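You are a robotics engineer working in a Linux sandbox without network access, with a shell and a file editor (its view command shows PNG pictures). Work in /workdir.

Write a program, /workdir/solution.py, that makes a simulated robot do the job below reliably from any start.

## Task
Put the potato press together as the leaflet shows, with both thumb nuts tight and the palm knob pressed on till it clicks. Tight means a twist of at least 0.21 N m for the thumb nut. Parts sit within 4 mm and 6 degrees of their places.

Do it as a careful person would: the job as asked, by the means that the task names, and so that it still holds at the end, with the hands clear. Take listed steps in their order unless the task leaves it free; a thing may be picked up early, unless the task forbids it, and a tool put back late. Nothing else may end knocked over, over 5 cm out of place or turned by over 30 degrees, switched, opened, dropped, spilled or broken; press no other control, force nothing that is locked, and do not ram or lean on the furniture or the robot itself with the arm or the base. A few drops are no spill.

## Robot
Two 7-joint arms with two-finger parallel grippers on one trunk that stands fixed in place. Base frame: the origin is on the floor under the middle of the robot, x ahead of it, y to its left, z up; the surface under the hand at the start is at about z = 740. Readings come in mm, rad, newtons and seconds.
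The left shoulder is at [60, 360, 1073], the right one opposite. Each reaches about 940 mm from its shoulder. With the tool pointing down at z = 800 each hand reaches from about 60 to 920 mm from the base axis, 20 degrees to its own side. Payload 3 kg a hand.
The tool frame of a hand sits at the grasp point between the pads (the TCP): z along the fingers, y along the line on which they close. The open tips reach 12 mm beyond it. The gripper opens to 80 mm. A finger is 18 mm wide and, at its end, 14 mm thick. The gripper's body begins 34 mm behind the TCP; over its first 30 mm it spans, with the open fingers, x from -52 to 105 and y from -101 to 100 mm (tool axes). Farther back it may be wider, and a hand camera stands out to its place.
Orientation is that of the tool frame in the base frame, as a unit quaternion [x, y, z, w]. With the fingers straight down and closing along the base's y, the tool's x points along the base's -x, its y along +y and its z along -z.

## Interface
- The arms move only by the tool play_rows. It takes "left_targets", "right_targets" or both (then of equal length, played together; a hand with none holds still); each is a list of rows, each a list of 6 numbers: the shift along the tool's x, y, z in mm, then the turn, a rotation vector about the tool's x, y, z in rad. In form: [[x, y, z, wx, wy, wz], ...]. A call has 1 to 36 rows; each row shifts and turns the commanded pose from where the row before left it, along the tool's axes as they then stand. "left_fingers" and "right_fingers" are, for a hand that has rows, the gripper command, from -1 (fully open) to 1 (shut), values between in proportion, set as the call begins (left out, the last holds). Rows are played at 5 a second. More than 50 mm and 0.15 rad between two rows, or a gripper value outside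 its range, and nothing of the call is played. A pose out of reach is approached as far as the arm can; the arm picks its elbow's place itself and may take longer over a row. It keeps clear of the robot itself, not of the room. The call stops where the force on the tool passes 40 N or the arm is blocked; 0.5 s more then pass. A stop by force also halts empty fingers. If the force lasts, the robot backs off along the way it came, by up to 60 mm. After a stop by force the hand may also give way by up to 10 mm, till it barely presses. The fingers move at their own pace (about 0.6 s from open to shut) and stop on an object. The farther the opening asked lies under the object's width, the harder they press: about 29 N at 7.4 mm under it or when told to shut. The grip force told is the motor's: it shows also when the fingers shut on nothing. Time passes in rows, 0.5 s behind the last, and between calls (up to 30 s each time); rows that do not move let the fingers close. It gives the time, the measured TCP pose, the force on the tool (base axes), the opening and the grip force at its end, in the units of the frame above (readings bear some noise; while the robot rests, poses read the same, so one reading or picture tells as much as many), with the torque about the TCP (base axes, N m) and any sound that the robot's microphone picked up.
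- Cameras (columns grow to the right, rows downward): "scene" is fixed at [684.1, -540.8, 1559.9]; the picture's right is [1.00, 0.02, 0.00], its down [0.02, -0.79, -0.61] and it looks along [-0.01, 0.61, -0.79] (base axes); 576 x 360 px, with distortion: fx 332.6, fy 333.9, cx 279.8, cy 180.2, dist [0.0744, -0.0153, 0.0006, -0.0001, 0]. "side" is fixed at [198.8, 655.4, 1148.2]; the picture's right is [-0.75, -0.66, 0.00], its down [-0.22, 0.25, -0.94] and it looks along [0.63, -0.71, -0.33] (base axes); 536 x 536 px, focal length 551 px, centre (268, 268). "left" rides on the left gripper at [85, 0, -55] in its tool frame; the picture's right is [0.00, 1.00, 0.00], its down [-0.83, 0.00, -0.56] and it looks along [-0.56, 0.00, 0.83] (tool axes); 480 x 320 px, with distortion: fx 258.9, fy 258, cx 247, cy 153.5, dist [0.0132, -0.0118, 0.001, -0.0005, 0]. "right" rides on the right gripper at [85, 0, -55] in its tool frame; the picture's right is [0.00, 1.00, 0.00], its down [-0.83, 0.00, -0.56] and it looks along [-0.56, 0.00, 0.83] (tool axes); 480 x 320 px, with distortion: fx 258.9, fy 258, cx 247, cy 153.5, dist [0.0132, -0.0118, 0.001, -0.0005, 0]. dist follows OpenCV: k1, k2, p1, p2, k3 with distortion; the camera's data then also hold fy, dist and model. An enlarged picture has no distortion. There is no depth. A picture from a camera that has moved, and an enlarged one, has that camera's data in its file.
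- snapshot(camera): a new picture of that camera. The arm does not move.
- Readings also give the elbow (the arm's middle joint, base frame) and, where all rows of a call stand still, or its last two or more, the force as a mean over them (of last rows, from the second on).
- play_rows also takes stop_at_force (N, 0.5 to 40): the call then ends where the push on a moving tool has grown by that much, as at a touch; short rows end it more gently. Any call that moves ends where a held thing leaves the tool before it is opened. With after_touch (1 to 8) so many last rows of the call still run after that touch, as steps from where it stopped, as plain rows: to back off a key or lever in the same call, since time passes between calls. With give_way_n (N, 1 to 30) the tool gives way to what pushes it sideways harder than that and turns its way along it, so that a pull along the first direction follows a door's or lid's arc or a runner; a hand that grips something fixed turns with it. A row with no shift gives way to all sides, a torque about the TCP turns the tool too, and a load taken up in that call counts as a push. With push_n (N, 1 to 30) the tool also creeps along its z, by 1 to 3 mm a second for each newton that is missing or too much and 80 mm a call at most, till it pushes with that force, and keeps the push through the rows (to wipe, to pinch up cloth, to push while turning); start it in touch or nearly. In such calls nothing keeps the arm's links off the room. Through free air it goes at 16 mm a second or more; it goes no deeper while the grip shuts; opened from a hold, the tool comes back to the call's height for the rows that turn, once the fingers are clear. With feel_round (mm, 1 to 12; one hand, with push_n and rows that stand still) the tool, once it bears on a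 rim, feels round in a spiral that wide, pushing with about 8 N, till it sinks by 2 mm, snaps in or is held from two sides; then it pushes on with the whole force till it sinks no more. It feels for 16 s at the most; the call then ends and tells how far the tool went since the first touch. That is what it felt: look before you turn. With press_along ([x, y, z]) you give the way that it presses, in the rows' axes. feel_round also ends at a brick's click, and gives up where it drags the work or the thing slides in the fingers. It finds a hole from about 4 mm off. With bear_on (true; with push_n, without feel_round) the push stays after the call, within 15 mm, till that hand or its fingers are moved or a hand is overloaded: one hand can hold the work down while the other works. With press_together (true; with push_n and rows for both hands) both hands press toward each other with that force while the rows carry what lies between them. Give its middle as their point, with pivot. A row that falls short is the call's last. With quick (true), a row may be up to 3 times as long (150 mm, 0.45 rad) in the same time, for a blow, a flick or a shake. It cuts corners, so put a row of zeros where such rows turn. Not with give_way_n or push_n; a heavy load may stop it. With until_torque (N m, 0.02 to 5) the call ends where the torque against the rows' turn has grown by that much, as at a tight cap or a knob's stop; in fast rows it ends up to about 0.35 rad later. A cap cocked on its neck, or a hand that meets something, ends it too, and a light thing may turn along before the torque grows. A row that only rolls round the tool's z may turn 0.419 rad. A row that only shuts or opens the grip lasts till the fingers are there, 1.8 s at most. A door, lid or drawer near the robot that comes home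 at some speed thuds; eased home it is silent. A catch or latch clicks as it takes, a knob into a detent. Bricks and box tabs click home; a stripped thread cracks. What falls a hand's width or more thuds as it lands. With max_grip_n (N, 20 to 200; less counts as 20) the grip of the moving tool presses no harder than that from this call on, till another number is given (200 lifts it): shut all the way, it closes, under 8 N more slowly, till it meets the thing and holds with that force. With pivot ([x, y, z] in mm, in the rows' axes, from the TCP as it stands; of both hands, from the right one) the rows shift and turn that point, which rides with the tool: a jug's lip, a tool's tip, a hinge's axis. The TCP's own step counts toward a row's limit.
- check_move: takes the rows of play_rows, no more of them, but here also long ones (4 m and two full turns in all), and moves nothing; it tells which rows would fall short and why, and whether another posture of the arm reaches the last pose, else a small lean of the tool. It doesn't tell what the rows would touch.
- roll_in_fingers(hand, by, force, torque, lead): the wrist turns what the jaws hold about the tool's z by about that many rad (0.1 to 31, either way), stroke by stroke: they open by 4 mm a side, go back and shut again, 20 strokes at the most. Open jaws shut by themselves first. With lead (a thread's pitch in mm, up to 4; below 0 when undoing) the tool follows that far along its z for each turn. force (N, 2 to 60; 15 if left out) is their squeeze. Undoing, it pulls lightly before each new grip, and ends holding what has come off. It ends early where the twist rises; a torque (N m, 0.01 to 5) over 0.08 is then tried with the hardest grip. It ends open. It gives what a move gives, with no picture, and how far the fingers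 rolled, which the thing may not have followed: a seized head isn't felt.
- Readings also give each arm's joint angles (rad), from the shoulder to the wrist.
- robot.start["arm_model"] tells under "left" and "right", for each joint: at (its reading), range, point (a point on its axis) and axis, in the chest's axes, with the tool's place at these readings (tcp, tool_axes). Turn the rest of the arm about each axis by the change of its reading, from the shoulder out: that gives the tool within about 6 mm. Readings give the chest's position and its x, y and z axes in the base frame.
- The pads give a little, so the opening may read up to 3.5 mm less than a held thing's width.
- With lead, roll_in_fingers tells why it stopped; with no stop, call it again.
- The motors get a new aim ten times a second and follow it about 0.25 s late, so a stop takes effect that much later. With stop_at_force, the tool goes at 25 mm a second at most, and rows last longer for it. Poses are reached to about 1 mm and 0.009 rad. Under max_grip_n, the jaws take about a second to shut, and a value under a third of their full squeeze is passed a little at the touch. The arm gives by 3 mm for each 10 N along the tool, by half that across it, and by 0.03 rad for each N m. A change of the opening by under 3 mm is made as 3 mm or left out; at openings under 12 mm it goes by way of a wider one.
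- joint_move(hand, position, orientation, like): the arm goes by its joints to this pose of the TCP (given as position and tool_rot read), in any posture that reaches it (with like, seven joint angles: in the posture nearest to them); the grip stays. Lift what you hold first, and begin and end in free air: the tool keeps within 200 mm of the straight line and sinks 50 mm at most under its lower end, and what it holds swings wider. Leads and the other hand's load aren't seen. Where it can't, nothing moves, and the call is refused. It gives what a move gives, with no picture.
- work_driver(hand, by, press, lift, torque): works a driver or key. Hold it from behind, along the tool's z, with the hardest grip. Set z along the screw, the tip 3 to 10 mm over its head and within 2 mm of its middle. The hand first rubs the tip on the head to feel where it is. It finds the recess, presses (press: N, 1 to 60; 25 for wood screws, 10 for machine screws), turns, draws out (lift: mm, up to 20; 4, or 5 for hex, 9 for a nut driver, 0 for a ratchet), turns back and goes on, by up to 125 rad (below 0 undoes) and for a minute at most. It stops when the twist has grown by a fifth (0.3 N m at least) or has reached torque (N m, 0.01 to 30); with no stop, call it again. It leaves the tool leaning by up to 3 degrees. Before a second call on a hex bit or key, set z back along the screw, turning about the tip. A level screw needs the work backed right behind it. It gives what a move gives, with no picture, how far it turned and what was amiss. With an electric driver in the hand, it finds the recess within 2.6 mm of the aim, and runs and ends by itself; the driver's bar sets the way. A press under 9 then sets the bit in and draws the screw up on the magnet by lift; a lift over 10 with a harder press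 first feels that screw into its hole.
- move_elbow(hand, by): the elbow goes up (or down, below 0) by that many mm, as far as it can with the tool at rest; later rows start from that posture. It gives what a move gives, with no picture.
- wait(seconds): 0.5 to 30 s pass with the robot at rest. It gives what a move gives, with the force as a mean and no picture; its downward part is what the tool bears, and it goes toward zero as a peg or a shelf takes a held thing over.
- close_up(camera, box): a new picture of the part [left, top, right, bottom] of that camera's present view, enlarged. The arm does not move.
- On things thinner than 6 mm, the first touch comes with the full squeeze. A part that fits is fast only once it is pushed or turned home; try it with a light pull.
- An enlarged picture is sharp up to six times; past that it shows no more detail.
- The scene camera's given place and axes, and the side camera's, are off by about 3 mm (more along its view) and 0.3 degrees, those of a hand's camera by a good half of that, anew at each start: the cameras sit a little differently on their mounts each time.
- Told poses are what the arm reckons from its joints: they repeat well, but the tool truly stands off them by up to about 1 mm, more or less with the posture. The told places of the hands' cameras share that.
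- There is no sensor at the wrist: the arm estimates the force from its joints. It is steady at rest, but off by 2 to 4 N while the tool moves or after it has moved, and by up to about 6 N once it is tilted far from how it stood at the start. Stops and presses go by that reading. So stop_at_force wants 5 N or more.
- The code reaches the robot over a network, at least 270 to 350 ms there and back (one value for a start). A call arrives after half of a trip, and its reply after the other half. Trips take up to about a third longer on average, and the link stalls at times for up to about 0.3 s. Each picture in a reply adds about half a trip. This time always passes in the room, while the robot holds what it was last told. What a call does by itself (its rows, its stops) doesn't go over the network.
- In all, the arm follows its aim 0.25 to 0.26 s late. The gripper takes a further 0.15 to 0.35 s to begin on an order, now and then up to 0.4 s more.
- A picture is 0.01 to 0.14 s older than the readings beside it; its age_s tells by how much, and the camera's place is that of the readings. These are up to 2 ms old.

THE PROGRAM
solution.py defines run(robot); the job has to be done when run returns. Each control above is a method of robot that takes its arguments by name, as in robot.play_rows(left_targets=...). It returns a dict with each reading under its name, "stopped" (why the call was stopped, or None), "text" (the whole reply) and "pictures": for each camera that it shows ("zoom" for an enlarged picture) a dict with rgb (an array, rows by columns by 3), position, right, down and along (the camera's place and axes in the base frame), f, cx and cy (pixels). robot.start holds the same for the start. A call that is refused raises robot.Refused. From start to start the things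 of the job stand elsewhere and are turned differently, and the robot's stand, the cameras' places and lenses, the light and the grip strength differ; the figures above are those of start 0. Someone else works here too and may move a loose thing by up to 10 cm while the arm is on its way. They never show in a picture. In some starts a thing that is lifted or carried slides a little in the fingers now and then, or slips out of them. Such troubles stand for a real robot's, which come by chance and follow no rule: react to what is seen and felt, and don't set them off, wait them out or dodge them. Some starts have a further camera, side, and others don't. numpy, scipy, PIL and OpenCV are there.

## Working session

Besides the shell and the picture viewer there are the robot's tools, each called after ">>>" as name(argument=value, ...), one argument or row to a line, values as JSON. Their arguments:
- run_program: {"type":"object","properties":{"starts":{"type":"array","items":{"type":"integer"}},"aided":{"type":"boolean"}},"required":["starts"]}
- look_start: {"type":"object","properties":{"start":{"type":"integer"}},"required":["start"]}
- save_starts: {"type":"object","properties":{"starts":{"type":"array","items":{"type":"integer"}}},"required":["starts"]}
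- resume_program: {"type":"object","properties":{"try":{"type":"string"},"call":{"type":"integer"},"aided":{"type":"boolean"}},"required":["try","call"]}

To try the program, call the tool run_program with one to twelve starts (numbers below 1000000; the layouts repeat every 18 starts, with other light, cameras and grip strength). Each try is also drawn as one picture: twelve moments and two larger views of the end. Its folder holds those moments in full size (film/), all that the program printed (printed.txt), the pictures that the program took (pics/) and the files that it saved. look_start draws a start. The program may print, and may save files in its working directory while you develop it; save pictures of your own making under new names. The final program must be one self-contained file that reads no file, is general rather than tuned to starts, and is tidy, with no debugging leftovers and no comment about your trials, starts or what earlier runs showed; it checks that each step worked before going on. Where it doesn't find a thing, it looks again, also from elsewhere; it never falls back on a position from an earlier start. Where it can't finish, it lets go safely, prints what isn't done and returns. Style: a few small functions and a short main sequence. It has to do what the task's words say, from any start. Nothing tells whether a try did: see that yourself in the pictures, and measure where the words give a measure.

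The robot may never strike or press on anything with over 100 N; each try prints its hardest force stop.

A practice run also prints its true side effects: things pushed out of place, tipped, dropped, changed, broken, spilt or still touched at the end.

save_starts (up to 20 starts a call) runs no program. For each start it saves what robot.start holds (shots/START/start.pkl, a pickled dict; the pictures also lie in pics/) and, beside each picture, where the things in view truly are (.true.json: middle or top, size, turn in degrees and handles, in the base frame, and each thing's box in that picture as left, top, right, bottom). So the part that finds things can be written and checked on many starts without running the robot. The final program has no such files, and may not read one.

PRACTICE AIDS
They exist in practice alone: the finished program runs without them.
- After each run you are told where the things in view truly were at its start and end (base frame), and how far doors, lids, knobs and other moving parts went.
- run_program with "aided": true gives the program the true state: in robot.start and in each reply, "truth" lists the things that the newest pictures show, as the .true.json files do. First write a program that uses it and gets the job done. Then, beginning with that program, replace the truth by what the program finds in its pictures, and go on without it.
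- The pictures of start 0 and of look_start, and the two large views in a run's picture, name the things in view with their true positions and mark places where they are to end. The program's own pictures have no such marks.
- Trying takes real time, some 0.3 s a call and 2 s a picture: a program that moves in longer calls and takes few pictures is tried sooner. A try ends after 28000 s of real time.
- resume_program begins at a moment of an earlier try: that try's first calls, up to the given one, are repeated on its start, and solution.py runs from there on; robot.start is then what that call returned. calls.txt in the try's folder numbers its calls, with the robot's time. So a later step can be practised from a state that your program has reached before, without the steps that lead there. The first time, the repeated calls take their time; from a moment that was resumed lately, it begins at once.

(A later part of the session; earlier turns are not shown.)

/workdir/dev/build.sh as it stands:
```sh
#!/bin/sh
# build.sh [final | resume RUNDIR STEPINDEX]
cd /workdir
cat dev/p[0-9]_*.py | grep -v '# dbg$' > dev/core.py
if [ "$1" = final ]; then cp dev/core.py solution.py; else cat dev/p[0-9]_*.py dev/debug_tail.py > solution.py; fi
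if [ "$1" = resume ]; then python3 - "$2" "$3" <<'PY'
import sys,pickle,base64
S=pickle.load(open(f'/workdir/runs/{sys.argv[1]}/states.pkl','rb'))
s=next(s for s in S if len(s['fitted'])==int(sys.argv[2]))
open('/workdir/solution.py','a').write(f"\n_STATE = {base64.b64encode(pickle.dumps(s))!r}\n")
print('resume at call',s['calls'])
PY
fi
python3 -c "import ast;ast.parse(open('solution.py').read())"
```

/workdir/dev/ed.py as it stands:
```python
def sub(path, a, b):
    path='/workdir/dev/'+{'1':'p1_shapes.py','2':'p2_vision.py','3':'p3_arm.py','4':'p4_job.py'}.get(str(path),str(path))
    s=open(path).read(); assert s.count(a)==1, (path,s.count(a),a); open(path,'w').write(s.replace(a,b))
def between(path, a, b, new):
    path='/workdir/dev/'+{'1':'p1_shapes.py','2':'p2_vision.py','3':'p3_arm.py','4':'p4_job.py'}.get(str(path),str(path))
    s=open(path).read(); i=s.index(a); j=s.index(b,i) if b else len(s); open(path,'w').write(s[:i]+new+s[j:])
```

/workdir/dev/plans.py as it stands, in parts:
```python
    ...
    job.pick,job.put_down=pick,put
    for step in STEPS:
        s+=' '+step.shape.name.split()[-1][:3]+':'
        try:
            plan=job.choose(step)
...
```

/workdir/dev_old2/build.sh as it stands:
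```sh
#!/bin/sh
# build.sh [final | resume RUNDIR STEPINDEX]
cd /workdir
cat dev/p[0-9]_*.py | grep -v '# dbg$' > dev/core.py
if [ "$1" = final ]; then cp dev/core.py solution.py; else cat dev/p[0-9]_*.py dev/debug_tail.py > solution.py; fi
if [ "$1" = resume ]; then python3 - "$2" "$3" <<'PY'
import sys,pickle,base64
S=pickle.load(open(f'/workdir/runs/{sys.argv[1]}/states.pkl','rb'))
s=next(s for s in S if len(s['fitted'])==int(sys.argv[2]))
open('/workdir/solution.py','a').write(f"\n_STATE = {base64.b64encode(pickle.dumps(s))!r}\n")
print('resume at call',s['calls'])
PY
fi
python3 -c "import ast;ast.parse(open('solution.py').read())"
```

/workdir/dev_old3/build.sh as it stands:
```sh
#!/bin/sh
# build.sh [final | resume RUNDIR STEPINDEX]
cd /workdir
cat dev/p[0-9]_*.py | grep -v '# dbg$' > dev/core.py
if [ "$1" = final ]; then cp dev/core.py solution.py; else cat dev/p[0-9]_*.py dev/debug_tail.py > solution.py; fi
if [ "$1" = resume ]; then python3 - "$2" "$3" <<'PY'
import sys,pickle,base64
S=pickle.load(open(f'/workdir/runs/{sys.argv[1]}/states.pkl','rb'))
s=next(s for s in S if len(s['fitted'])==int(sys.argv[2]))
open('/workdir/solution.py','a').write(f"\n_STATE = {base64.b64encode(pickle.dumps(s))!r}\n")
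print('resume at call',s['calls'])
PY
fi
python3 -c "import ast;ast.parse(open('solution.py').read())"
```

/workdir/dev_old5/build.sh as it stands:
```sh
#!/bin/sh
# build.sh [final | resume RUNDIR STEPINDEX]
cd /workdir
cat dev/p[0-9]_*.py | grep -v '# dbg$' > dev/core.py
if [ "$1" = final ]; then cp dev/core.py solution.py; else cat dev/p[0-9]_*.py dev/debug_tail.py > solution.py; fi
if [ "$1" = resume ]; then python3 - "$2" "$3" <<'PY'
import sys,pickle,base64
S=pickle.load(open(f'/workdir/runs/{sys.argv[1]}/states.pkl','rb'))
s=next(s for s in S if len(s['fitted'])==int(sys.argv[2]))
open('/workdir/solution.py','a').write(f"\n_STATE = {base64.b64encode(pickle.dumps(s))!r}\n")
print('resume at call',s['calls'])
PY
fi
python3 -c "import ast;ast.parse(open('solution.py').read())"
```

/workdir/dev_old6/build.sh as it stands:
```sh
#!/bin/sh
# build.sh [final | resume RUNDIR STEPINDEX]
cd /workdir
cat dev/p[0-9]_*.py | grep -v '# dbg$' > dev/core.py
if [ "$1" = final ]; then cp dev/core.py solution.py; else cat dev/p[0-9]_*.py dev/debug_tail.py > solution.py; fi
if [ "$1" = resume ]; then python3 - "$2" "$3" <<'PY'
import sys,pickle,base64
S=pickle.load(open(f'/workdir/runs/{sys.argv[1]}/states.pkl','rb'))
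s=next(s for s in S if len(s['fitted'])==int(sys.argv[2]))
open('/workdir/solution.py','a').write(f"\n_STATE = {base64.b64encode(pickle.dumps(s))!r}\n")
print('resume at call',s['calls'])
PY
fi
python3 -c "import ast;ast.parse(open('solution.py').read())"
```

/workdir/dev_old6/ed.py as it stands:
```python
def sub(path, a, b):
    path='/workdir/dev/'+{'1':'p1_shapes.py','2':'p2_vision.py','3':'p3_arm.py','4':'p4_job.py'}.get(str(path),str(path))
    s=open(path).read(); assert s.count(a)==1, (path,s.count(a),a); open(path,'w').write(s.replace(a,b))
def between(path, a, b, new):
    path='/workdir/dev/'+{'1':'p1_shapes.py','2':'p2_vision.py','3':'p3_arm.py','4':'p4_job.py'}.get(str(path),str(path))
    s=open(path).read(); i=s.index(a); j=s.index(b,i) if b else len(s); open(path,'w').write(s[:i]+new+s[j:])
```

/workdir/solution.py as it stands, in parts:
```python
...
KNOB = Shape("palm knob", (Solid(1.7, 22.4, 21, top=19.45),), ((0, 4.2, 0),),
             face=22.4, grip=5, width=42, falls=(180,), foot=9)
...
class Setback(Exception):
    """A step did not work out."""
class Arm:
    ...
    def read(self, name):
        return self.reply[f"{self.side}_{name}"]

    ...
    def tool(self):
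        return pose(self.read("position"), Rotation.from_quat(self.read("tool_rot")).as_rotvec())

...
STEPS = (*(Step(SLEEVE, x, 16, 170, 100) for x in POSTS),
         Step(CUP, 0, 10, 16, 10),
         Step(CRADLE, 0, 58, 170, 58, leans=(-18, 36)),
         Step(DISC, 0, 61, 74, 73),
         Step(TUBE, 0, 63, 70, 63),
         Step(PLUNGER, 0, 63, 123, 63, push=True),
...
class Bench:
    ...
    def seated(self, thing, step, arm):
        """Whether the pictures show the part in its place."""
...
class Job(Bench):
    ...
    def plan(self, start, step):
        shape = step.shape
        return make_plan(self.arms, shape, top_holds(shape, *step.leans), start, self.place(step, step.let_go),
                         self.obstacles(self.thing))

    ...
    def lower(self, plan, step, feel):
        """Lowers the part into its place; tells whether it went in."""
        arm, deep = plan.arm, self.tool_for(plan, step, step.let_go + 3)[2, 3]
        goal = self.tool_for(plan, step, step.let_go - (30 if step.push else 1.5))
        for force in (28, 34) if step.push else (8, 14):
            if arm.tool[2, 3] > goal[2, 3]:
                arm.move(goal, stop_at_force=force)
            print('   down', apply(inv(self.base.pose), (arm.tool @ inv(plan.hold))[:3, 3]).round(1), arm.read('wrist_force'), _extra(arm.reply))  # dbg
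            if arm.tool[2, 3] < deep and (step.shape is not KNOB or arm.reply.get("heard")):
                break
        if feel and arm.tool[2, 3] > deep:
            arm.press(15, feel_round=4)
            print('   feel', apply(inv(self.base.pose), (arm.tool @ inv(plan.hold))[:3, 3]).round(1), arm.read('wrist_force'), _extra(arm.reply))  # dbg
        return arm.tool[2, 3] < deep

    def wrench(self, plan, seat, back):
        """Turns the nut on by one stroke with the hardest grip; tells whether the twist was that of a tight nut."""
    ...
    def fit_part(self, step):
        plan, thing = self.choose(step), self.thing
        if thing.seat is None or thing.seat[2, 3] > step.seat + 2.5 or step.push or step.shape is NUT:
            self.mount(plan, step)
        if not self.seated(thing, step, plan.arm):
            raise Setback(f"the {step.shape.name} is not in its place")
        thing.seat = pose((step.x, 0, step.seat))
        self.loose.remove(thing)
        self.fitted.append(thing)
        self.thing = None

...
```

```bash
cd /workdir && dev/build.sh final && wc -l solution.py && awk 'length>120' solution.py | wc -l && (python3 -m pyflakes solution.py 2>&1 | head); grep -n "dbg\|print(\|_true\|_extra\|_keep\|_inject\|open(\|pickle\|truth" solution.py; grep -n "#" solution.py | grep -v -- "-----"; python3 - <<'EOF'
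import ast,re
src=open('/workdir/solution.py').read(); t=ast.parse(src)
names=[n.name for n in ast.walk(t) if isinstance(n,(ast.FunctionDef,ast.ClassDef))]
print('unused',[n for n in names if len(re.findall(r'\b'+n+r'\b',src))<2])
print('longest',sorted(((n.end_lineno-n.lineno+1,n.name) for n in ast.walk(t) if isinstance(n,ast.FunctionDef)),reverse=True)[:6])
import builtins,symtable
def walk(s):
    yield s
    for c in s.get_children(): yield from walk(c)
top=symtable.symtable(src,'s','exec'); defined={x.get_name() for x in top.get_symbols() if x.is_assigned() or x.is_imported() or x.is_namespace()}
print('undefined',{x.get_name() for s in walk(top) for x in s.get_symbols() if x.is_global() and x.is_referenced() and x.get_name() not in defined and not hasattr(builtins,x.get_name())})
EOF
sed -n '/^class Job/,/def plan/p' solution.py; sed -n '/    def do(self/,$p' solution.py
```

```text
1389 solution.py
0
python3.13: No module named pyflakes
1376:                print(trouble)
1389:    print(f"Not fitted: {', '.join(left)}." if left else "The potato press is put together.")
72:    top: float = 0      # the radius of the upper edge, where that is rounded off
80:    rims: tuple = ()    # further circular edges, as (x, radius, z)
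81:    face: float = 0     # the height of the level face by which it is found
82:    grip: float = 0     # how high above the foot the finger tips reach down to
83:    width: float = 0    # between the pads
84:    squeeze: float = 80     # how far under that width the jaws are told to go
86:    falls: tuple = ()   # the tilts at which it may lie after a fall, and from which it has to be righted
87:    foot: float = 0     # how high above the foot it is then taken
88:    plain: float = 0.56     # with this share of its outline in the pictures, it is plain to see
272:    seat: np.ndarray = None     # its place on the base, once it is fitted
465:    aside, swing = (0.02, 1e-3) if shape in (DISC, RING) else (1, 0.02)     # a flat circle hides its distance
539:            thing = Thing(shape, up(6) @ at)    # lifted off what it may lean on
552:DOWN = lean(180)    # fingers straight down, the camera on the robot's side
554:SAFE = TABLE + 213  # all but the leaflet lies well below this
555:HIGH = TABLE + 320  # the hands swing and meet this high
556:EASY = [0, -0.4, 0, 2.5, 0, 1, 0]   # the elbow up and every joint well inside its range
573:        self.in_vain = []   # the poses at which it has failed to take a part
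763:    entry: float        # where it begins to go on
765:    push: bool = False  # a tight fit
766:    leans: tuple = (-36, 36)    # how far the hand may lean; below 0 its camera dips and sees less of the base
780:TIGHT = 0.26    # N m, with a margin
791:    bias: np.ndarray = None     # what the picture of the held part gets wrong
908:        self.loose = []     # all else that has been found
909:        self.backdrop = []  # the first pictures of the table, without the things of the job
1019:        steepest = 40 if shape is DISC else max(60, *flat) + 45     # edge on, the disc fits any straight line
1055:        self.thing = None   # the part being worked on
1056:        self.load = None    # its plan, while it hangs in a hand
1278:            arm.roll(0.65, 0.1)     # the stop springs back a little
unused ['run']
longest [(38, 'fit'), (23, 'hand_over'), (22, 'hunt'), (20, 'pick'), (20, 'guesses'), (19, 'survey')]
undefined set()
class Job(Bench):
    def __init__(self, robot):
        super().__init__(robot)
        self.robot = robot
        self.thing = None   # the part being worked on
        self.load = None    # its plan, while it hangs in a hand

    def plan(self, start, step):
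    def do(self, step):
        """Fits the step's part, with new looks and tries after setbacks; tells whether it is on."""
        for attempt, turn in enumerate((0, *(0, 35, -35) * 3)):
            try:
                if attempt:
                    self.look_again(step, turn)
                elif not self.base:
                    self.survey(turn)
                self.fit_part(step)
                return True
            except (Setback, self.robot.Refused) as trouble:
                print(trouble)
                self.let_go()
        return False


def run(robot):
    job = Job(robot)
    for step in STEPS[len(job.fitted):]:
        if not job.do(step):
            break
    with suppress(Setback, robot.Refused):
        job.take_turn(None)
    left = [step.shape.name for step in STEPS[len(job.fitted):]]
    print(f"Not fitted: {', '.join(left)}." if left else "The potato press is put together.")
```

```bash
cd /workdir/dev && python3 - <<'EOF'
from ed import *
sub(4, '''        return arm.tool[2, 3] < deep

''', '''        self.clicked |= step.shape is KNOB and bool(arm.reply.get("heard"))
        return arm.tool[2, 3] < deep

''')
sub(4, '''        self.load = None    # its plan, while it hangs in a hand
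''', '''        self.load = None    # its plan, while it hangs in a hand
        self.clicked = False
''')
sub(4, '''        if not self.seated(thing, step, plan.arm):
''', '''        if step.shape is KNOB and not self.clicked:
            raise Setback("the palm knob has not clicked")
        if not self.seated(thing, step, plan.arm):
''')
sub(4, '''    for step in STEPS[len(job.fitted):]:
        _mark''', '''    for step in STEPS:
        if STEPS.index(step) < len(job.fitted): continue  # dbg
        _mark''')
EOF
cd /workdir && dev/build.sh final && sed -n '/    def lower/,/    def wrench/p;/    def fit_part/,/    def let_go/p;/^def run/,$p' solution.py && cp solution.py final_a.py
```

```text
    def lower(self, plan, step, feel):
        """Lowers the part into its place; tells whether it went in."""
        arm, deep = plan.arm, self.tool_for(plan, step, step.let_go + 3)[2, 3]
        goal = self.tool_for(plan, step, step.let_go - (30 if step.push else 1.5))
        for force in (28, 34) if step.push else (8, 14):
            if arm.tool[2, 3] > goal[2, 3]:
                arm.move(goal, stop_at_force=force)
            if arm.tool[2, 3] < deep and (step.shape is not KNOB or arm.reply.get("heard")):
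                break
        if feel and arm.tool[2, 3] > deep:
            arm.press(15, feel_round=4)
        self.clicked |= step.shape is KNOB and bool(arm.reply.get("heard"))
        return arm.tool[2, 3] < deep

    def wrench(self, plan, seat, back):
    def fit_part(self, step):
        plan, thing = self.choose(step), self.thing
        if thing.seat is None or thing.seat[2, 3] > step.seat + 2.5 or step.push or step.shape is NUT:
            self.mount(plan, step)
        if step.shape is KNOB and not self.clicked:
            raise Setback("the palm knob has not clicked")
        if not self.seated(thing, step, plan.arm):
            raise Setback(f"the {step.shape.name} is not in its place")
        thing.seat = pose((step.x, 0, step.seat))
        self.loose.remove(thing)
        self.fitted.append(thing)
        self.thing = None

    def let_go(self):
def run(robot):
    job = Job(robot)
    for step in STEPS:
        if not job.do(step):
            break
    with suppress(Setback, robot.Refused):
        job.take_turn(None)
    left = [step.shape.name for step in STEPS[len(job.fitted):]]
    print(f"Not fitted: {', '.join(left)}." if left else "The potato press is put together.")
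```

>>> run_program(
  starts=[88,89,90,91,92,93,95,96,97,112],
  aided=false,
)

```text
start 88: the program ran to its end; ended at 1168 s after 382 calls; force stops 0; side effects: none; picture: runs/032_start88/film.png
truly, at the start (base frame, mm): press base middle [750.0, 0.0, 825.0], turned -88.0 degrees; mash cup middle [543.0, 268.0, 759.0], turned 161.0 degrees; spacer sleeve middle [589.0, 179.0, 761.0], turned -8.0 degrees; spacer sleeve middle [726.0, 148.0, 761.0], turned 90.0 degrees; hopper cradle middle [619.0, -17.0, 746.0], turned -92.0 degrees; ricing disc middle [690.0, 235.0, 761.0], turned -94.0 degrees; hopper tube middle [789.0, 330.0, 770.0], turned -137.0 degrees; press plunger middle [646.0, 137.0, 797.0], turned -95.0 degrees; bridge bar middle [543.0, 40.0, 746.0], turned -94.0 degrees; buffer ring middle [719.0, -233.0, 744.0], turned -75.0 degrees; thumb nut middle [629.0, -173.0, 747.0], turned 160.0 degrees; thumb nut middle [711.0, -341.0, 747.0], turned 80.0 degrees; palm knob middle [827.0, -303.0, 752.0], turned -98.0 degrees; disc rest middle [690.0, 235.0, 750.0], turned -94.0 degrees; rack rod middle [695.0, 413.0, 762.0], turned 0.0 degrees; rack rod middle [695.0, 446.0, 762.0], turned 0.0 degrees
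truly, at the end (base frame, mm): press base middle [750.0, 0.0, 825.0], turned -88.0 degrees; mash cup middle [750.0, 0.0, 769.0], turned 132.0 degrees; spacer sleeve middle [753.0, -70.0, 777.0], turned 28.0 degrees; spacer sleeve middle [748.0, 71.0, 777.0], turned 87.0 degrees; hopper cradle middle [750.0, 1.0, 804.0], turned -88.0 degrees; ricing disc middle [750.0, 0.0, 802.0], turned -150.0 degrees; hopper tube middle [750.0, 1.0, 833.0], turned -175.0 degrees; press plunger middle [750.0, 0.0, 861.0], turned -103.0 degrees; bridge bar middle [751.0, 0.0, 892.0], turned -88.0 degrees; buffer ring middle [750.0, 1.0, 902.0], turned -60.0 degrees; thumb nut middle [748.0, 70.0, 905.0], turned -151.0 degrees; thumb nut middle [753.0, -70.0, 905.0], turned 81.0 degrees; palm knob middle [750.0, 0.0, 921.0], turned -71.0 degrees; rack rod middle [695.0, 413.0, 762.0], turned 0.0 degrees; rack rod middle [695.0, 446.0, 762.0], turned 0.0 degrees; rack rod middle [695.0, 479.0, 762.0], turned 0.0 degrees
the left arm was stopped: stopped in row 9 (left hand): the held thing left the tool; the commanded pose is now the measured one
The potato press is put together.

start 89: the program ran to its end; ended at 1100 s after 357 calls; force stops 0; side effects: none; picture: runs/032_start89/film.png
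truly, at the start (base frame, mm): press base middle [756.0, -10.0, 825.0], turned -91.0 degrees; mash cup middle [643.0, 184.0, 759.0], turned -95.0 degrees; spacer sleeve middle [657.0, 369.0, 761.0], turned -68.0 degrees; spacer sleeve middle [706.0, 355.0, 761.0], turned 137.0 degrees; hopper cradle middle [640.0, 23.0, 746.0], turned -92.0 degrees; ricing disc middle [677.0, 279.0, 761.0], turned -74.0 degrees; hopper tube middle [586.0, 299.0, 770.0], turned -106.0 degrees; press plunger middle [761.0, 282.0, 797.0], turned -1.0 degrees; bridge bar middle [549.0, 105.0, 746.0], turned -103.0 degrees; buffer ring middle [621.0, -270.0, 744.0], turned 62.0 degrees; thumb nut middle [704.0, -280.0, 747.0], turned 110.0 degrees; thumb nut middle [775.0, -165.0, 747.0], turned -151.0 degrees; palm knob middle [607.0, -109.0, 752.0], turned 15.0 degrees; disc rest middle [677.0, 279.0, 750.0], turned -74.0 degrees; rack rod middle [695.0, 463.0, 762.0], turned 0.0 degrees; rack rod middle [695.0, 496.0, 762.0], turned 0.0 degrees
truly, at the end (base frame, mm): press base middle [756.0, -10.0, 825.0], turned -90.0 degrees; mash cup middle [756.0, -10.0, 769.0], turned -121.0 degrees; spacer sleeve middle [756.0, 60.0, 777.0], turned -104.0 degrees; spacer sleeve middle [755.0, -80.0, 777.0], turned 108.0 degrees; hopper cradle middle [755.0, -10.0, 804.0], turned -90.0 degrees; ricing disc middle [754.0, -9.0, 802.0], turned -94.0 degrees; hopper tube middle [755.0, -9.0, 833.0], turned -161.0 degrees; press plunger middle [754.0, -10.0, 861.0], turned -20.0 degrees; bridge bar middle [755.0, -10.0, 892.0], turned -91.0 degrees; buffer ring middle [755.0, -10.0, 902.0], turned 75.0 degrees; thumb nut middle [755.0, -80.0, 905.0], turned 108.0 degrees; thumb nut middle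 [756.0, 60.0, 905.0], turned -160.0 degrees; palm knob middle [754.0, -10.0, 920.0], turned 14.0 degrees; rack rod middle [695.0, 463.0, 762.0], turned 0.0 degrees; rack rod middle [695.0, 496.0, 762.0], turned 0.0 degrees; rack rod middle [695.0, 529.0, 762.0], turned 0.0 degrees
the hopper tube is not where it was
The potato press is put together.

start 90: the program ran to its end; ended at 1060 s after 361 calls; force stops 0; side effects: none; picture: runs/032_start90/film.png
truly, at the start (base frame, mm): press base middle [756.0, -17.0, 825.0], turned -93.0 degrees; mash cup middle [918.0, 254.0, 759.0], turned 116.0 degrees; spacer sleeve middle [826.0, 310.0, 761.0], turned -58.0 degrees; spacer sleeve middle [778.0, 251.0, 761.0], turned -17.0 degrees; hopper cradle middle [640.0, -5.0, 746.0], turned -92.0 degrees; ricing disc middle [679.0, 180.0, 761.0], turned -100.0 degrees; hopper tube middle [734.0, 335.0, 770.0], turned 166.0 degrees; press plunger middle [558.0, 280.0, 797.0], turned -28.0 degrees; bridge bar middle [539.0, 81.0, 746.0], turned -70.0 degrees; buffer ring middle [764.0, -192.0, 744.0], turned 172.0 degrees; thumb nut middle [555.0, -126.0, 747.0], turned 96.0 degrees; thumb nut middle [589.0, -263.0, 747.0], turned 53.0 degrees; palm knob middle [683.0, -296.0, 752.0], turned -140.0 degrees; rack rod middle [695.0, 413.0, 762.0], turned 0.0 degrees; disc rest middle [679.0, 180.0, 750.0], turned -100.0 degrees; rack rod middle [695.0, 446.0, 762.0], turned 0.0 degrees
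truly, at the end (base frame, mm): press base middle [756.0, -17.0, 825.0], turned -93.0 degrees; mash cup middle [756.0, -16.0, 769.0], turned 118.0 degrees; spacer sleeve middle [760.0, 53.0, 777.0], turned -78.0 degrees; spacer sleeve middle [752.0, -87.0, 777.0], turned -115.0 degrees; hopper cradle middle [756.0, -17.0, 804.0], turned -93.0 degrees; ricing disc middle [755.0, -17.0, 802.0], turned -112.0 degrees; hopper tube middle [755.0, -16.0, 833.0], turned 118.0 degrees; press plunger middle [755.0, -17.0, 861.0], turned -61.0 degrees; bridge bar middle [756.0, -16.0, 892.0], turned -93.0 degrees; buffer ring middle [755.0, -17.0, 902.0], turned 169.0 degrees; thumb nut middle [752.0, -87.0, 905.0], turned 71.0 degrees; thumb nut middle [760.0, 53.0, 905.0], turned 68.0 degrees; palm knob middle [755.0, -17.0, 920.0], turned -123.0 degrees; rack rod middle [695.0, 413.0, 762.0], turned 0.0 degrees; rack rod middle [695.0, 446.0, 762.0], turned 0.0 degrees; rack rod middle [695.0, 479.0, 762.0], turned 0.0 degrees
The potato press is put together.

start 91: the program ran to its end; ended at 1171 s after 386 calls; force stops 0; side effects: none; picture: runs/032_start91/film.png
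truly, at the start (base frame, mm): press base middle [755.0, -21.0, 825.0], turned -91.0 degrees; mash cup middle [569.0, 308.0, 759.0], turned -147.0 degrees; spacer sleeve middle [745.0, 125.0, 761.0], turned 110.0 degrees; spacer sleeve middle [648.0, 314.0, 761.0], turned 87.0 degrees; hopper cradle middle [612.0, -2.0, 746.0], turned -88.0 degrees; ricing disc middle [625.0, 164.0, 761.0], turned -126.0 degrees; hopper tube middle [769.0, 227.0, 770.0], turned 149.0 degrees; press plunger middle [525.0, -69.0, 797.0], turned 82.0 degrees; bridge bar middle [566.0, -238.0, 746.0], turned -142.0 degrees; buffer ring middle [837.0, -299.0, 744.0], turned 155.0 degrees; thumb nut middle [705.0, -161.0, 747.0], turned 43.0 degrees; thumb nut middle [691.0, -251.0, 747.0], turned -152.0 degrees; palm knob middle [778.0, -239.0, 752.0], turned 86.0 degrees; disc rest middle [625.0, 164.0, 750.0], turned -126.0 degrees; rack rod middle [695.0, 413.0, 762.0], turned 0.0 degrees; rack rod middle [695.0, 446.0, 762.0], turned 0.0 degrees
truly, at the end (base frame, mm): press base middle [755.0, -21.0, 825.0], turned -91.0 degrees; mash cup middle [754.0, -21.0, 769.0], turned 158.0 degrees; spacer sleeve middle [756.0, 50.0, 777.0], turned 128.0 degrees; spacer sleeve middle [753.0, -90.0, 777.0], turned 70.0 degrees; hopper cradle middle [754.0, -20.0, 804.0], turned -91.0 degrees; ricing disc middle [754.0, -20.0, 802.0], turned -142.0 degrees; hopper tube middle [753.0, -21.0, 834.0], turned 113.0 degrees; press plunger middle [753.0, -21.0, 861.0], turned 75.0 degrees; bridge bar middle [755.0, -22.0, 892.0], turned -91.0 degrees; buffer ring middle [754.0, -21.0, 902.0], turned 179.0 degrees; thumb nut middle [756.0, 49.0, 905.0], turned 27.0 degrees; thumb nut middle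 [753.0, -91.0, 905.0], turned -166.0 degrees; palm knob middle [754.0, -21.0, 921.0], turned 100.0 degrees; rack rod middle [695.0, 413.0, 762.0], turned 0.0 degrees; rack rod middle [695.0, 446.0, 762.0], turned 0.0 degrees; rack rod middle [695.0, 479.0, 762.0], turned 0.0 degrees
the right arm was stopped: stopped in row 6 (right hand): the held thing left the tool; the commanded pose is now the measured one
the right arm was stopped: stopped in row 14 (right hand): the held thing left the tool; the commanded pose is now the measured one
The potato press is put together.

start 92: the program ran to its end; ended at 1075 s after 346 calls; force stops 0; side effects: none; picture: runs/032_start92/film.png
truly, at the start (base frame, mm): press base middle [764.0, -66.0, 825.0], turned -93.0 degrees; mash cup middle [704.0, 145.0, 759.0], turned -137.0 degrees; spacer sleeve middle [555.0, 169.0, 761.0], turned 85.0 degrees; spacer sleeve middle [590.0, 337.0, 761.0], turned -8.0 degrees; hopper cradle middle [643.0, -5.0, 746.0], turned -84.0 degrees; ricing disc middle [636.0, 274.0, 761.0], turned -89.0 degrees; hopper tube middle [775.0, 275.0, 770.0], turned -105.0 degrees; press plunger middle [865.0, 259.0, 797.0], turned -65.0 degrees; bridge bar middle [555.0, -97.0, 746.0], turned -92.0 degrees; buffer ring middle [633.0, -225.0, 744.0], turned 39.0 degrees; thumb nut middle [620.0, -318.0, 747.0], turned -5.0 degrees; thumb nut middle [702.0, -214.0, 747.0], turned -65.0 degrees; palm knob middle [733.0, -304.0, 752.0], turned 96.0 degrees; disc rest middle [636.0, 274.0, 750.0], turned -89.0 degrees; press leaflet middle [936.0, -20.0, 873.0], turned -90.0 degrees; rack rod middle [695.0, 413.0, 762.0], turned 0.0 degrees
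truly, at the end (base frame, mm): press base middle [763.0, -66.0, 825.0], turned -93.0 degrees; mash cup middle [762.0, -66.0, 769.0], turned -130.0 degrees; spacer sleeve middle [760.0, -136.0, 777.0], turned 58.0 degrees; spacer sleeve middle [767.0, 4.0, 777.0], turned -25.0 degrees; hopper cradle middle [762.0, -66.0, 804.0], turned 87.0 degrees; ricing disc middle [762.0, -65.0, 802.0], turned -132.0 degrees; hopper tube middle [761.0, -66.0, 834.0], turned -148.0 degrees; press plunger middle [761.0, -66.0, 861.0], turned -93.0 degrees; bridge bar middle [763.0, -66.0, 892.0], turned -93.0 degrees; buffer ring middle [761.0, -66.0, 902.0], turned 51.0 degrees; thumb nut middle [760.0, -136.0, 905.0], turned -10.0 degrees; thumb nut middle [766.0, 4.0, 905.0], turned -57.0 degrees; palm knob middle [762.0, -66.0, 920.0], turned 113.0 degrees; rack rod middle [695.0, 413.0, 762.0], turned 0.0 degrees; rack rod middle [695.0, 446.0, 762.0], turned 0.0 degrees; disc rest middle [636.0, 274.0, 750.0], turned -89.0 degrees
The potato press is put together.

start 93: the program ran to its end; ended at 1253 s after 429 calls; force stops 0; side effects: none; picture: runs/032_start93/film.png
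truly, at the start (base frame, mm): press base middle [765.0, -20.0, 825.0], turned -90.0 degrees; mash cup middle [748.0, 131.0, 759.0], turned 1.0 degrees; spacer sleeve middle [930.0, 253.0, 761.0], turned -4.0 degrees; spacer sleeve middle [573.0, 344.0, 761.0], turned 4.0 degrees; hopper cradle middle [636.0, -7.0, 746.0], turned -78.0 degrees; ricing disc middle [699.0, 263.0, 761.0], turned -84.0 degrees; hopper tube middle [587.0, 204.0, 770.0], turned -58.0 degrees; press plunger middle [770.0, -191.0, 797.0], turned -78.0 degrees; bridge bar middle [542.0, -2.0, 746.0], turned 93.0 degrees; buffer ring middle [699.0, -298.0, 744.0], turned -159.0 degrees; thumb nut middle [697.0, -167.0, 747.0], turned 99.0 degrees; thumb nut middle [788.0, -318.0, 747.0], turned 40.0 degrees; palm knob middle [546.0, -243.0, 752.0], turned 153.0 degrees; disc rest middle [699.0, 263.0, 750.0], turned -84.0 degrees; rack rod middle [695.0, 413.0, 762.0], turned 0.0 degrees; rack rod middle [695.0, 446.0, 762.0], turned 0.0 degrees
truly, at the end (base frame, mm): press base middle [765.0, -20.0, 825.0], turned -90.0 degrees; mash cup middle [765.0, -20.0, 769.0], turned -8.0 degrees; spacer sleeve middle [764.0, 50.0, 777.0], turned 16.0 degrees; spacer sleeve middle [765.0, -90.0, 777.0], turned -17.0 degrees; hopper cradle middle [765.0, -21.0, 804.0], turned 90.0 degrees; ricing disc middle [765.0, -21.0, 802.0], turned -112.0 degrees; hopper tube middle [764.0, -21.0, 833.0], turned -57.0 degrees; press plunger middle [764.0, -21.0, 861.0], turned -67.0 degrees; bridge bar middle [765.0, -20.0, 892.0], turned 90.0 degrees; buffer ring middle [765.0, -21.0, 902.0], turned -139.0 degrees; thumb nut middle [764.0, 50.0, 905.0], turned 31.0 degrees; thumb nut middle [765.0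, -90.0, 905.0], turned 39.0 degrees; palm knob middle [765.0, -21.0, 921.0], turned 169.0 degrees; rack rod middle [695.0, 413.0, 762.0], turned 0.0 degrees; rack rod middle [695.0, 446.0, 762.0], turned 0.0 degrees; rack rod middle [695.0, 479.0, 762.0], turned 0.0 degrees
the left arm was stopped: stopped in row 9 (left hand): the held thing left the tool; the commanded pose is now the measured one
the left arm was stopped: stopped in row 10 (left hand): the held thing left the tool; the commanded pose is now the measured one
The potato press is put together.

start 95: the program ran to its end; ended at 1216 s after 424 calls; force stops 0; side effects: none; picture: runs/032_start95/film.png
truly, at the start (base frame, mm): press base middle [769.0, -42.0, 825.0], turned -90.0 degrees; mash cup middle [596.0, 198.0, 759.0], turned -158.0 degrees; spacer sleeve middle [802.0, 277.0, 761.0], turned 6.0 degrees; spacer sleeve middle [932.0, 257.0, 761.0], turned 95.0 degrees; hopper cradle middle [570.0, 78.0, 746.0], turned -178.0 degrees; ricing disc middle [680.0, 250.0, 761.0], turned -90.0 degrees; hopper tube middle [555.0, 330.0, 770.0], turned 93.0 degrees; press plunger middle [757.0, 200.0, 797.0], turned -166.0 degrees; bridge bar middle [570.0, -112.0, 746.0], turned -53.0 degrees; buffer ring middle [735.0, -182.0, 744.0], turned -94.0 degrees; thumb nut middle [707.0, -339.0, 747.0], turned 156.0 degrees; thumb nut middle [618.0, -356.0, 747.0], turned -82.0 degrees; palm knob middle [708.0, -248.0, 752.0], turned -168.0 degrees; disc rest middle [680.0, 250.0, 750.0], turned -90.0 degrees; rack rod middle [695.0, 413.0, 762.0], turned 0.0 degrees; rack rod middle [695.0, 446.0, 762.0], turned 0.0 degrees
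truly, at the end (base frame, mm): press base middle [768.0, -42.0, 825.0], turned -90.0 degrees; mash cup middle [769.0, -43.0, 769.0], turned -163.0 degrees; spacer sleeve middle [768.0, -112.0, 777.0], turned 20.0 degrees; spacer sleeve middle [769.0, 28.0, 777.0], turned 76.0 degrees; hopper cradle middle [769.0, -41.0, 804.0], turned 90.0 degrees; ricing disc middle [769.0, -42.0, 802.0], turned -125.0 degrees; hopper tube middle [769.0, -42.0, 833.0], turned 47.0 degrees; press plunger middle [769.0, -42.0, 861.0], turned 170.0 degrees; bridge bar middle [769.0, -43.0, 892.0], turned -90.0 degrees; buffer ring middle [769.0, -42.0, 902.0], turned -123.0 degrees; thumb nut middle [769.0, 28.0, 905.0], turned 172.0 degrees; thumb nut middle [768.0, -112.0, 905.0], turned -86.0 degrees; palm knob middle [769.0, -42.0, 920.0], turned -153.0 degrees; rack rod middle [695.0, 413.0, 762.0], turned 0.0 degrees; rack rod middle [695.0, 446.0, 762.0], turned 0.0 degrees; rack rod middle [695.0, 479.0, 762.0], turned 0.0 degrees
the hopper tube is not to be seen
the thumb nut is not where it was
The potato press is put together.

start 96: the program ran to its end; ended at 1078 s after 360 calls; force stops 0; side effects: none; picture: runs/032_start96/film.png
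truly, at the start (base frame, mm): press base middle [764.0, -7.0, 825.0], turned -87.0 degrees; mash cup middle [801.0, 303.0, 759.0], turned -77.0 degrees; spacer sleeve middle [597.0, 257.0, 761.0], turned -115.0 degrees; spacer sleeve middle [648.0, 284.0, 761.0], turned 49.0 degrees; hopper cradle middle [638.0, 5.0, 746.0], turned -88.0 degrees; ricing disc middle [711.0, 258.0, 761.0], turned -87.0 degrees; hopper tube middle [760.0, 154.0, 770.0], turned -131.0 degrees; press plunger middle [631.0, 154.0, 797.0], turned -102.0 degrees; bridge bar middle [539.0, 23.0, 746.0], turned 71.0 degrees; buffer ring middle [648.0, -341.0, 744.0], turned -81.0 degrees; thumb nut middle [812.0, -330.0, 747.0], turned -7.0 degrees; thumb nut middle [600.0, -228.0, 747.0], turned 131.0 degrees; palm knob middle [708.0, -302.0, 752.0], turned 35.0 degrees; disc rest middle [711.0, 258.0, 750.0], turned -87.0 degrees; rack rod middle [695.0, 413.0, 762.0], turned 0.0 degrees; rack rod middle [695.0, 446.0, 762.0], turned 0.0 degrees
truly, at the end (base frame, mm): press base middle [764.0, -7.0, 825.0], turned -87.0 degrees; mash cup middle [764.0, -7.0, 769.0], turned -114.0 degrees; spacer sleeve middle [768.0, -77.0, 777.0], turned -153.0 degrees; spacer sleeve middle [761.0, 63.0, 777.0], turned 33.0 degrees; hopper cradle middle [764.0, -7.0, 804.0], turned -87.0 degrees; ricing disc middle [764.0, -7.0, 802.0], turned -105.0 degrees; hopper tube middle [763.0, -7.0, 833.0], turned -158.0 degrees; press plunger middle [763.0, -8.0, 861.0], turned -114.0 degrees; bridge bar middle [764.0, -7.0, 892.0], turned 93.0 degrees; buffer ring middle [763.0, -7.0, 902.0], turned -60.0 degrees; thumb nut middle [761.0, 63.0, 905.0], turned 16.0 degrees; thumb nut middle [768.0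, -77.0, 905.0], turned 123.0 degrees; palm knob middle [763.0, -8.0, 921.0], turned 53.0 degrees; rack rod middle [695.0, 413.0, 762.0], turned 0.0 degrees; rack rod middle [695.0, 446.0, 762.0], turned 0.0 degrees; rack rod middle [695.0, 479.0, 762.0], turned 0.0 degrees
the spacer sleeve is not where it was
The potato press is put together.

start 97: the program ran to its end; ended at 1289 s after 408 calls; force stops 0; side effects: none; picture: runs/032_start97/film.png
truly, at the start (base frame, mm): press base middle [757.0, 72.0, 825.0], turned -86.0 degrees; mash cup middle [730.0, 267.0, 759.0], turned -76.0 degrees; spacer sleeve middle [592.0, -54.0, 761.0], turned 8.0 degrees; spacer sleeve middle [545.0, 304.0, 761.0], turned 13.0 degrees; hopper cradle middle [637.0, 80.0, 746.0], turned -90.0 degrees; ricing disc middle [689.0, 398.0, 761.0], turned -92.0 degrees; hopper tube middle [847.0, 361.0, 770.0], turned 13.0 degrees; press plunger middle [597.0, 393.0, 797.0], turned 32.0 degrees; bridge bar middle [551.0, 88.0, 746.0], turned -99.0 degrees; buffer ring middle [772.0, -246.0, 744.0], turned -101.0 degrees; thumb nut middle [695.0, -193.0, 747.0], turned 117.0 degrees; thumb nut middle [693.0, -104.0, 747.0], turned -9.0 degrees; palm knob middle [547.0, -229.0, 752.0], turned -31.0 degrees; disc rest middle [689.0, 398.0, 750.0], turned -92.0 degrees
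truly, at the end (base frame, mm): press base middle [757.0, 73.0, 825.0], turned -86.0 degrees; mash cup middle [757.0, 73.0, 769.0], turned -112.0 degrees; spacer sleeve middle [762.0, 3.0, 777.0], turned 18.0 degrees; spacer sleeve middle [752.0, 142.0, 777.0], turned -40.0 degrees; hopper cradle middle [757.0, 73.0, 804.0], turned -86.0 degrees; ricing disc middle [757.0, 73.0, 802.0], turned -107.0 degrees; hopper tube middle [757.0, 73.0, 833.0], turned 7.0 degrees; press plunger middle [756.0, 73.0, 861.0], turned 5.0 degrees; bridge bar middle [758.0, 73.0, 892.0], turned -86.0 degrees; buffer ring middle [757.0, 73.0, 902.0], turned -82.0 degrees; thumb nut middle [762.0, 3.0, 905.0], turned 113.0 degrees; thumb nut middle [752.0, 143.0, 905.0], turned 12.0 degrees; palm knob middle [756.0, 73.0, 920.0], turned -1.0 degrees; disc rest middle [689.0, 398.0, 750.0], turned -92.0 degrees; rack rod middle [695.0, 513.0, 762.0], turned 0.0 degrees; rack rod middle [695.0, 546.0, 762.0], turned 0.0 degrees
the hopper tube is not where it was
the buffer ring has shifted in the hand
The potato press is put together.

start 112: the program ran to its end; ended at 1872 s after 738 calls; force stops 1, the hardest at 42 N; side effects: none; picture: runs/032_start112/film.png
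truly, at the start (base frame, mm): press base middle [696.0, 67.0, 825.0], turned 176.0 degrees; mash cup middle [595.0, 428.0, 759.0], turned 165.0 degrees; spacer sleeve middle [620.0, 163.0, 761.0], turned -26.0 degrees; spacer sleeve middle [716.0, 165.0, 761.0], turned -118.0 degrees; hopper cradle middle [664.0, -103.0, 746.0], turned 0.0 degrees; ricing disc middle [559.0, 330.0, 761.0], turned -113.0 degrees; hopper tube middle [707.0, 270.0, 770.0], turned 172.0 degrees; press plunger middle [524.0, 214.0, 797.0], turned -17.0 degrees; bridge bar middle [536.0, 60.0, 746.0], turned -96.0 degrees; buffer ring middle [720.0, -182.0, 744.0], turned 5.0 degrees; thumb nut middle [794.0, -209.0, 747.0], turned 29.0 degrees; thumb nut middle [659.0, -255.0, 747.0], turned 40.0 degrees; palm knob middle [552.0, -202.0, 752.0], turned 70.0 degrees; disc rest middle [559.0, 330.0, 750.0], turned -113.0 degrees; rack rod middle [695.0, 513.0, 762.0], turned 0.0 degrees; rack rod middle [695.0, 546.0, 762.0], turned 0.0 degrees
truly, at the end (base frame, mm): press base middle [696.0, 67.0, 825.0], turned 176.0 degrees; mash cup middle [696.0, 68.0, 769.0], turned 116.0 degrees; spacer sleeve middle [766.0, 62.0, 777.0], turned 3.0 degrees; spacer sleeve middle [626.0, 73.0, 777.0], turned -31.0 degrees; hopper cradle middle [696.0, 68.0, 804.0], turned 175.0 degrees; ricing disc middle [696.0, 68.0, 802.0], turned -111.0 degrees; hopper tube middle [694.0, 69.0, 838.0], turned -179.0 degrees; press plunger middle [695.0, 68.0, 863.0], turned -24.0 degrees; bridge bar middle [536.0, 60.0, 746.0], turned -96.0 degrees; buffer ring middle [720.0, -182.0, 744.0], turned 5.0 degrees; thumb nut middle [794.0, -209.0, 747.0], turned 29.0 degrees; thumb nut middle [659.0,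 -255.0, 747.0], turned 40.0 degrees; palm knob middle [552.0, -202.0, 752.0], turned 70.0 degrees; disc rest middle [559.0, 330.0, 750.0], turned -113.0 degrees; rack rod middle [695.0, 513.0, 762.0], turned 0.0 degrees; rack rod middle [695.0, 546.0, 762.0], turned 0.0 degrees
the left arm was stopped: stopped in row 12 (left hand): the held thing left the tool; the commanded pose is now the measured one
no hand can take the spacer sleeve
no hand can take the spacer sleeve
no hand can take the spacer sleeve
no hand can take the spacer sleeve
the fingers met something over the spacer sleeve
the press plunger is not in its place
the press plunger is not in the hand
the press plunger is not in the hand
the press plunger is not in the hand
the press plunger is not in the hand
the press plunger is not where it was
the press plunger is not in the hand
the press plunger is not where it was
the press plunger is not in the hand
the press plunger is not in the hand
Not fitted: press plunger, bridge bar, thumb nut, thumb nut, buffer ring, palm knob.
```

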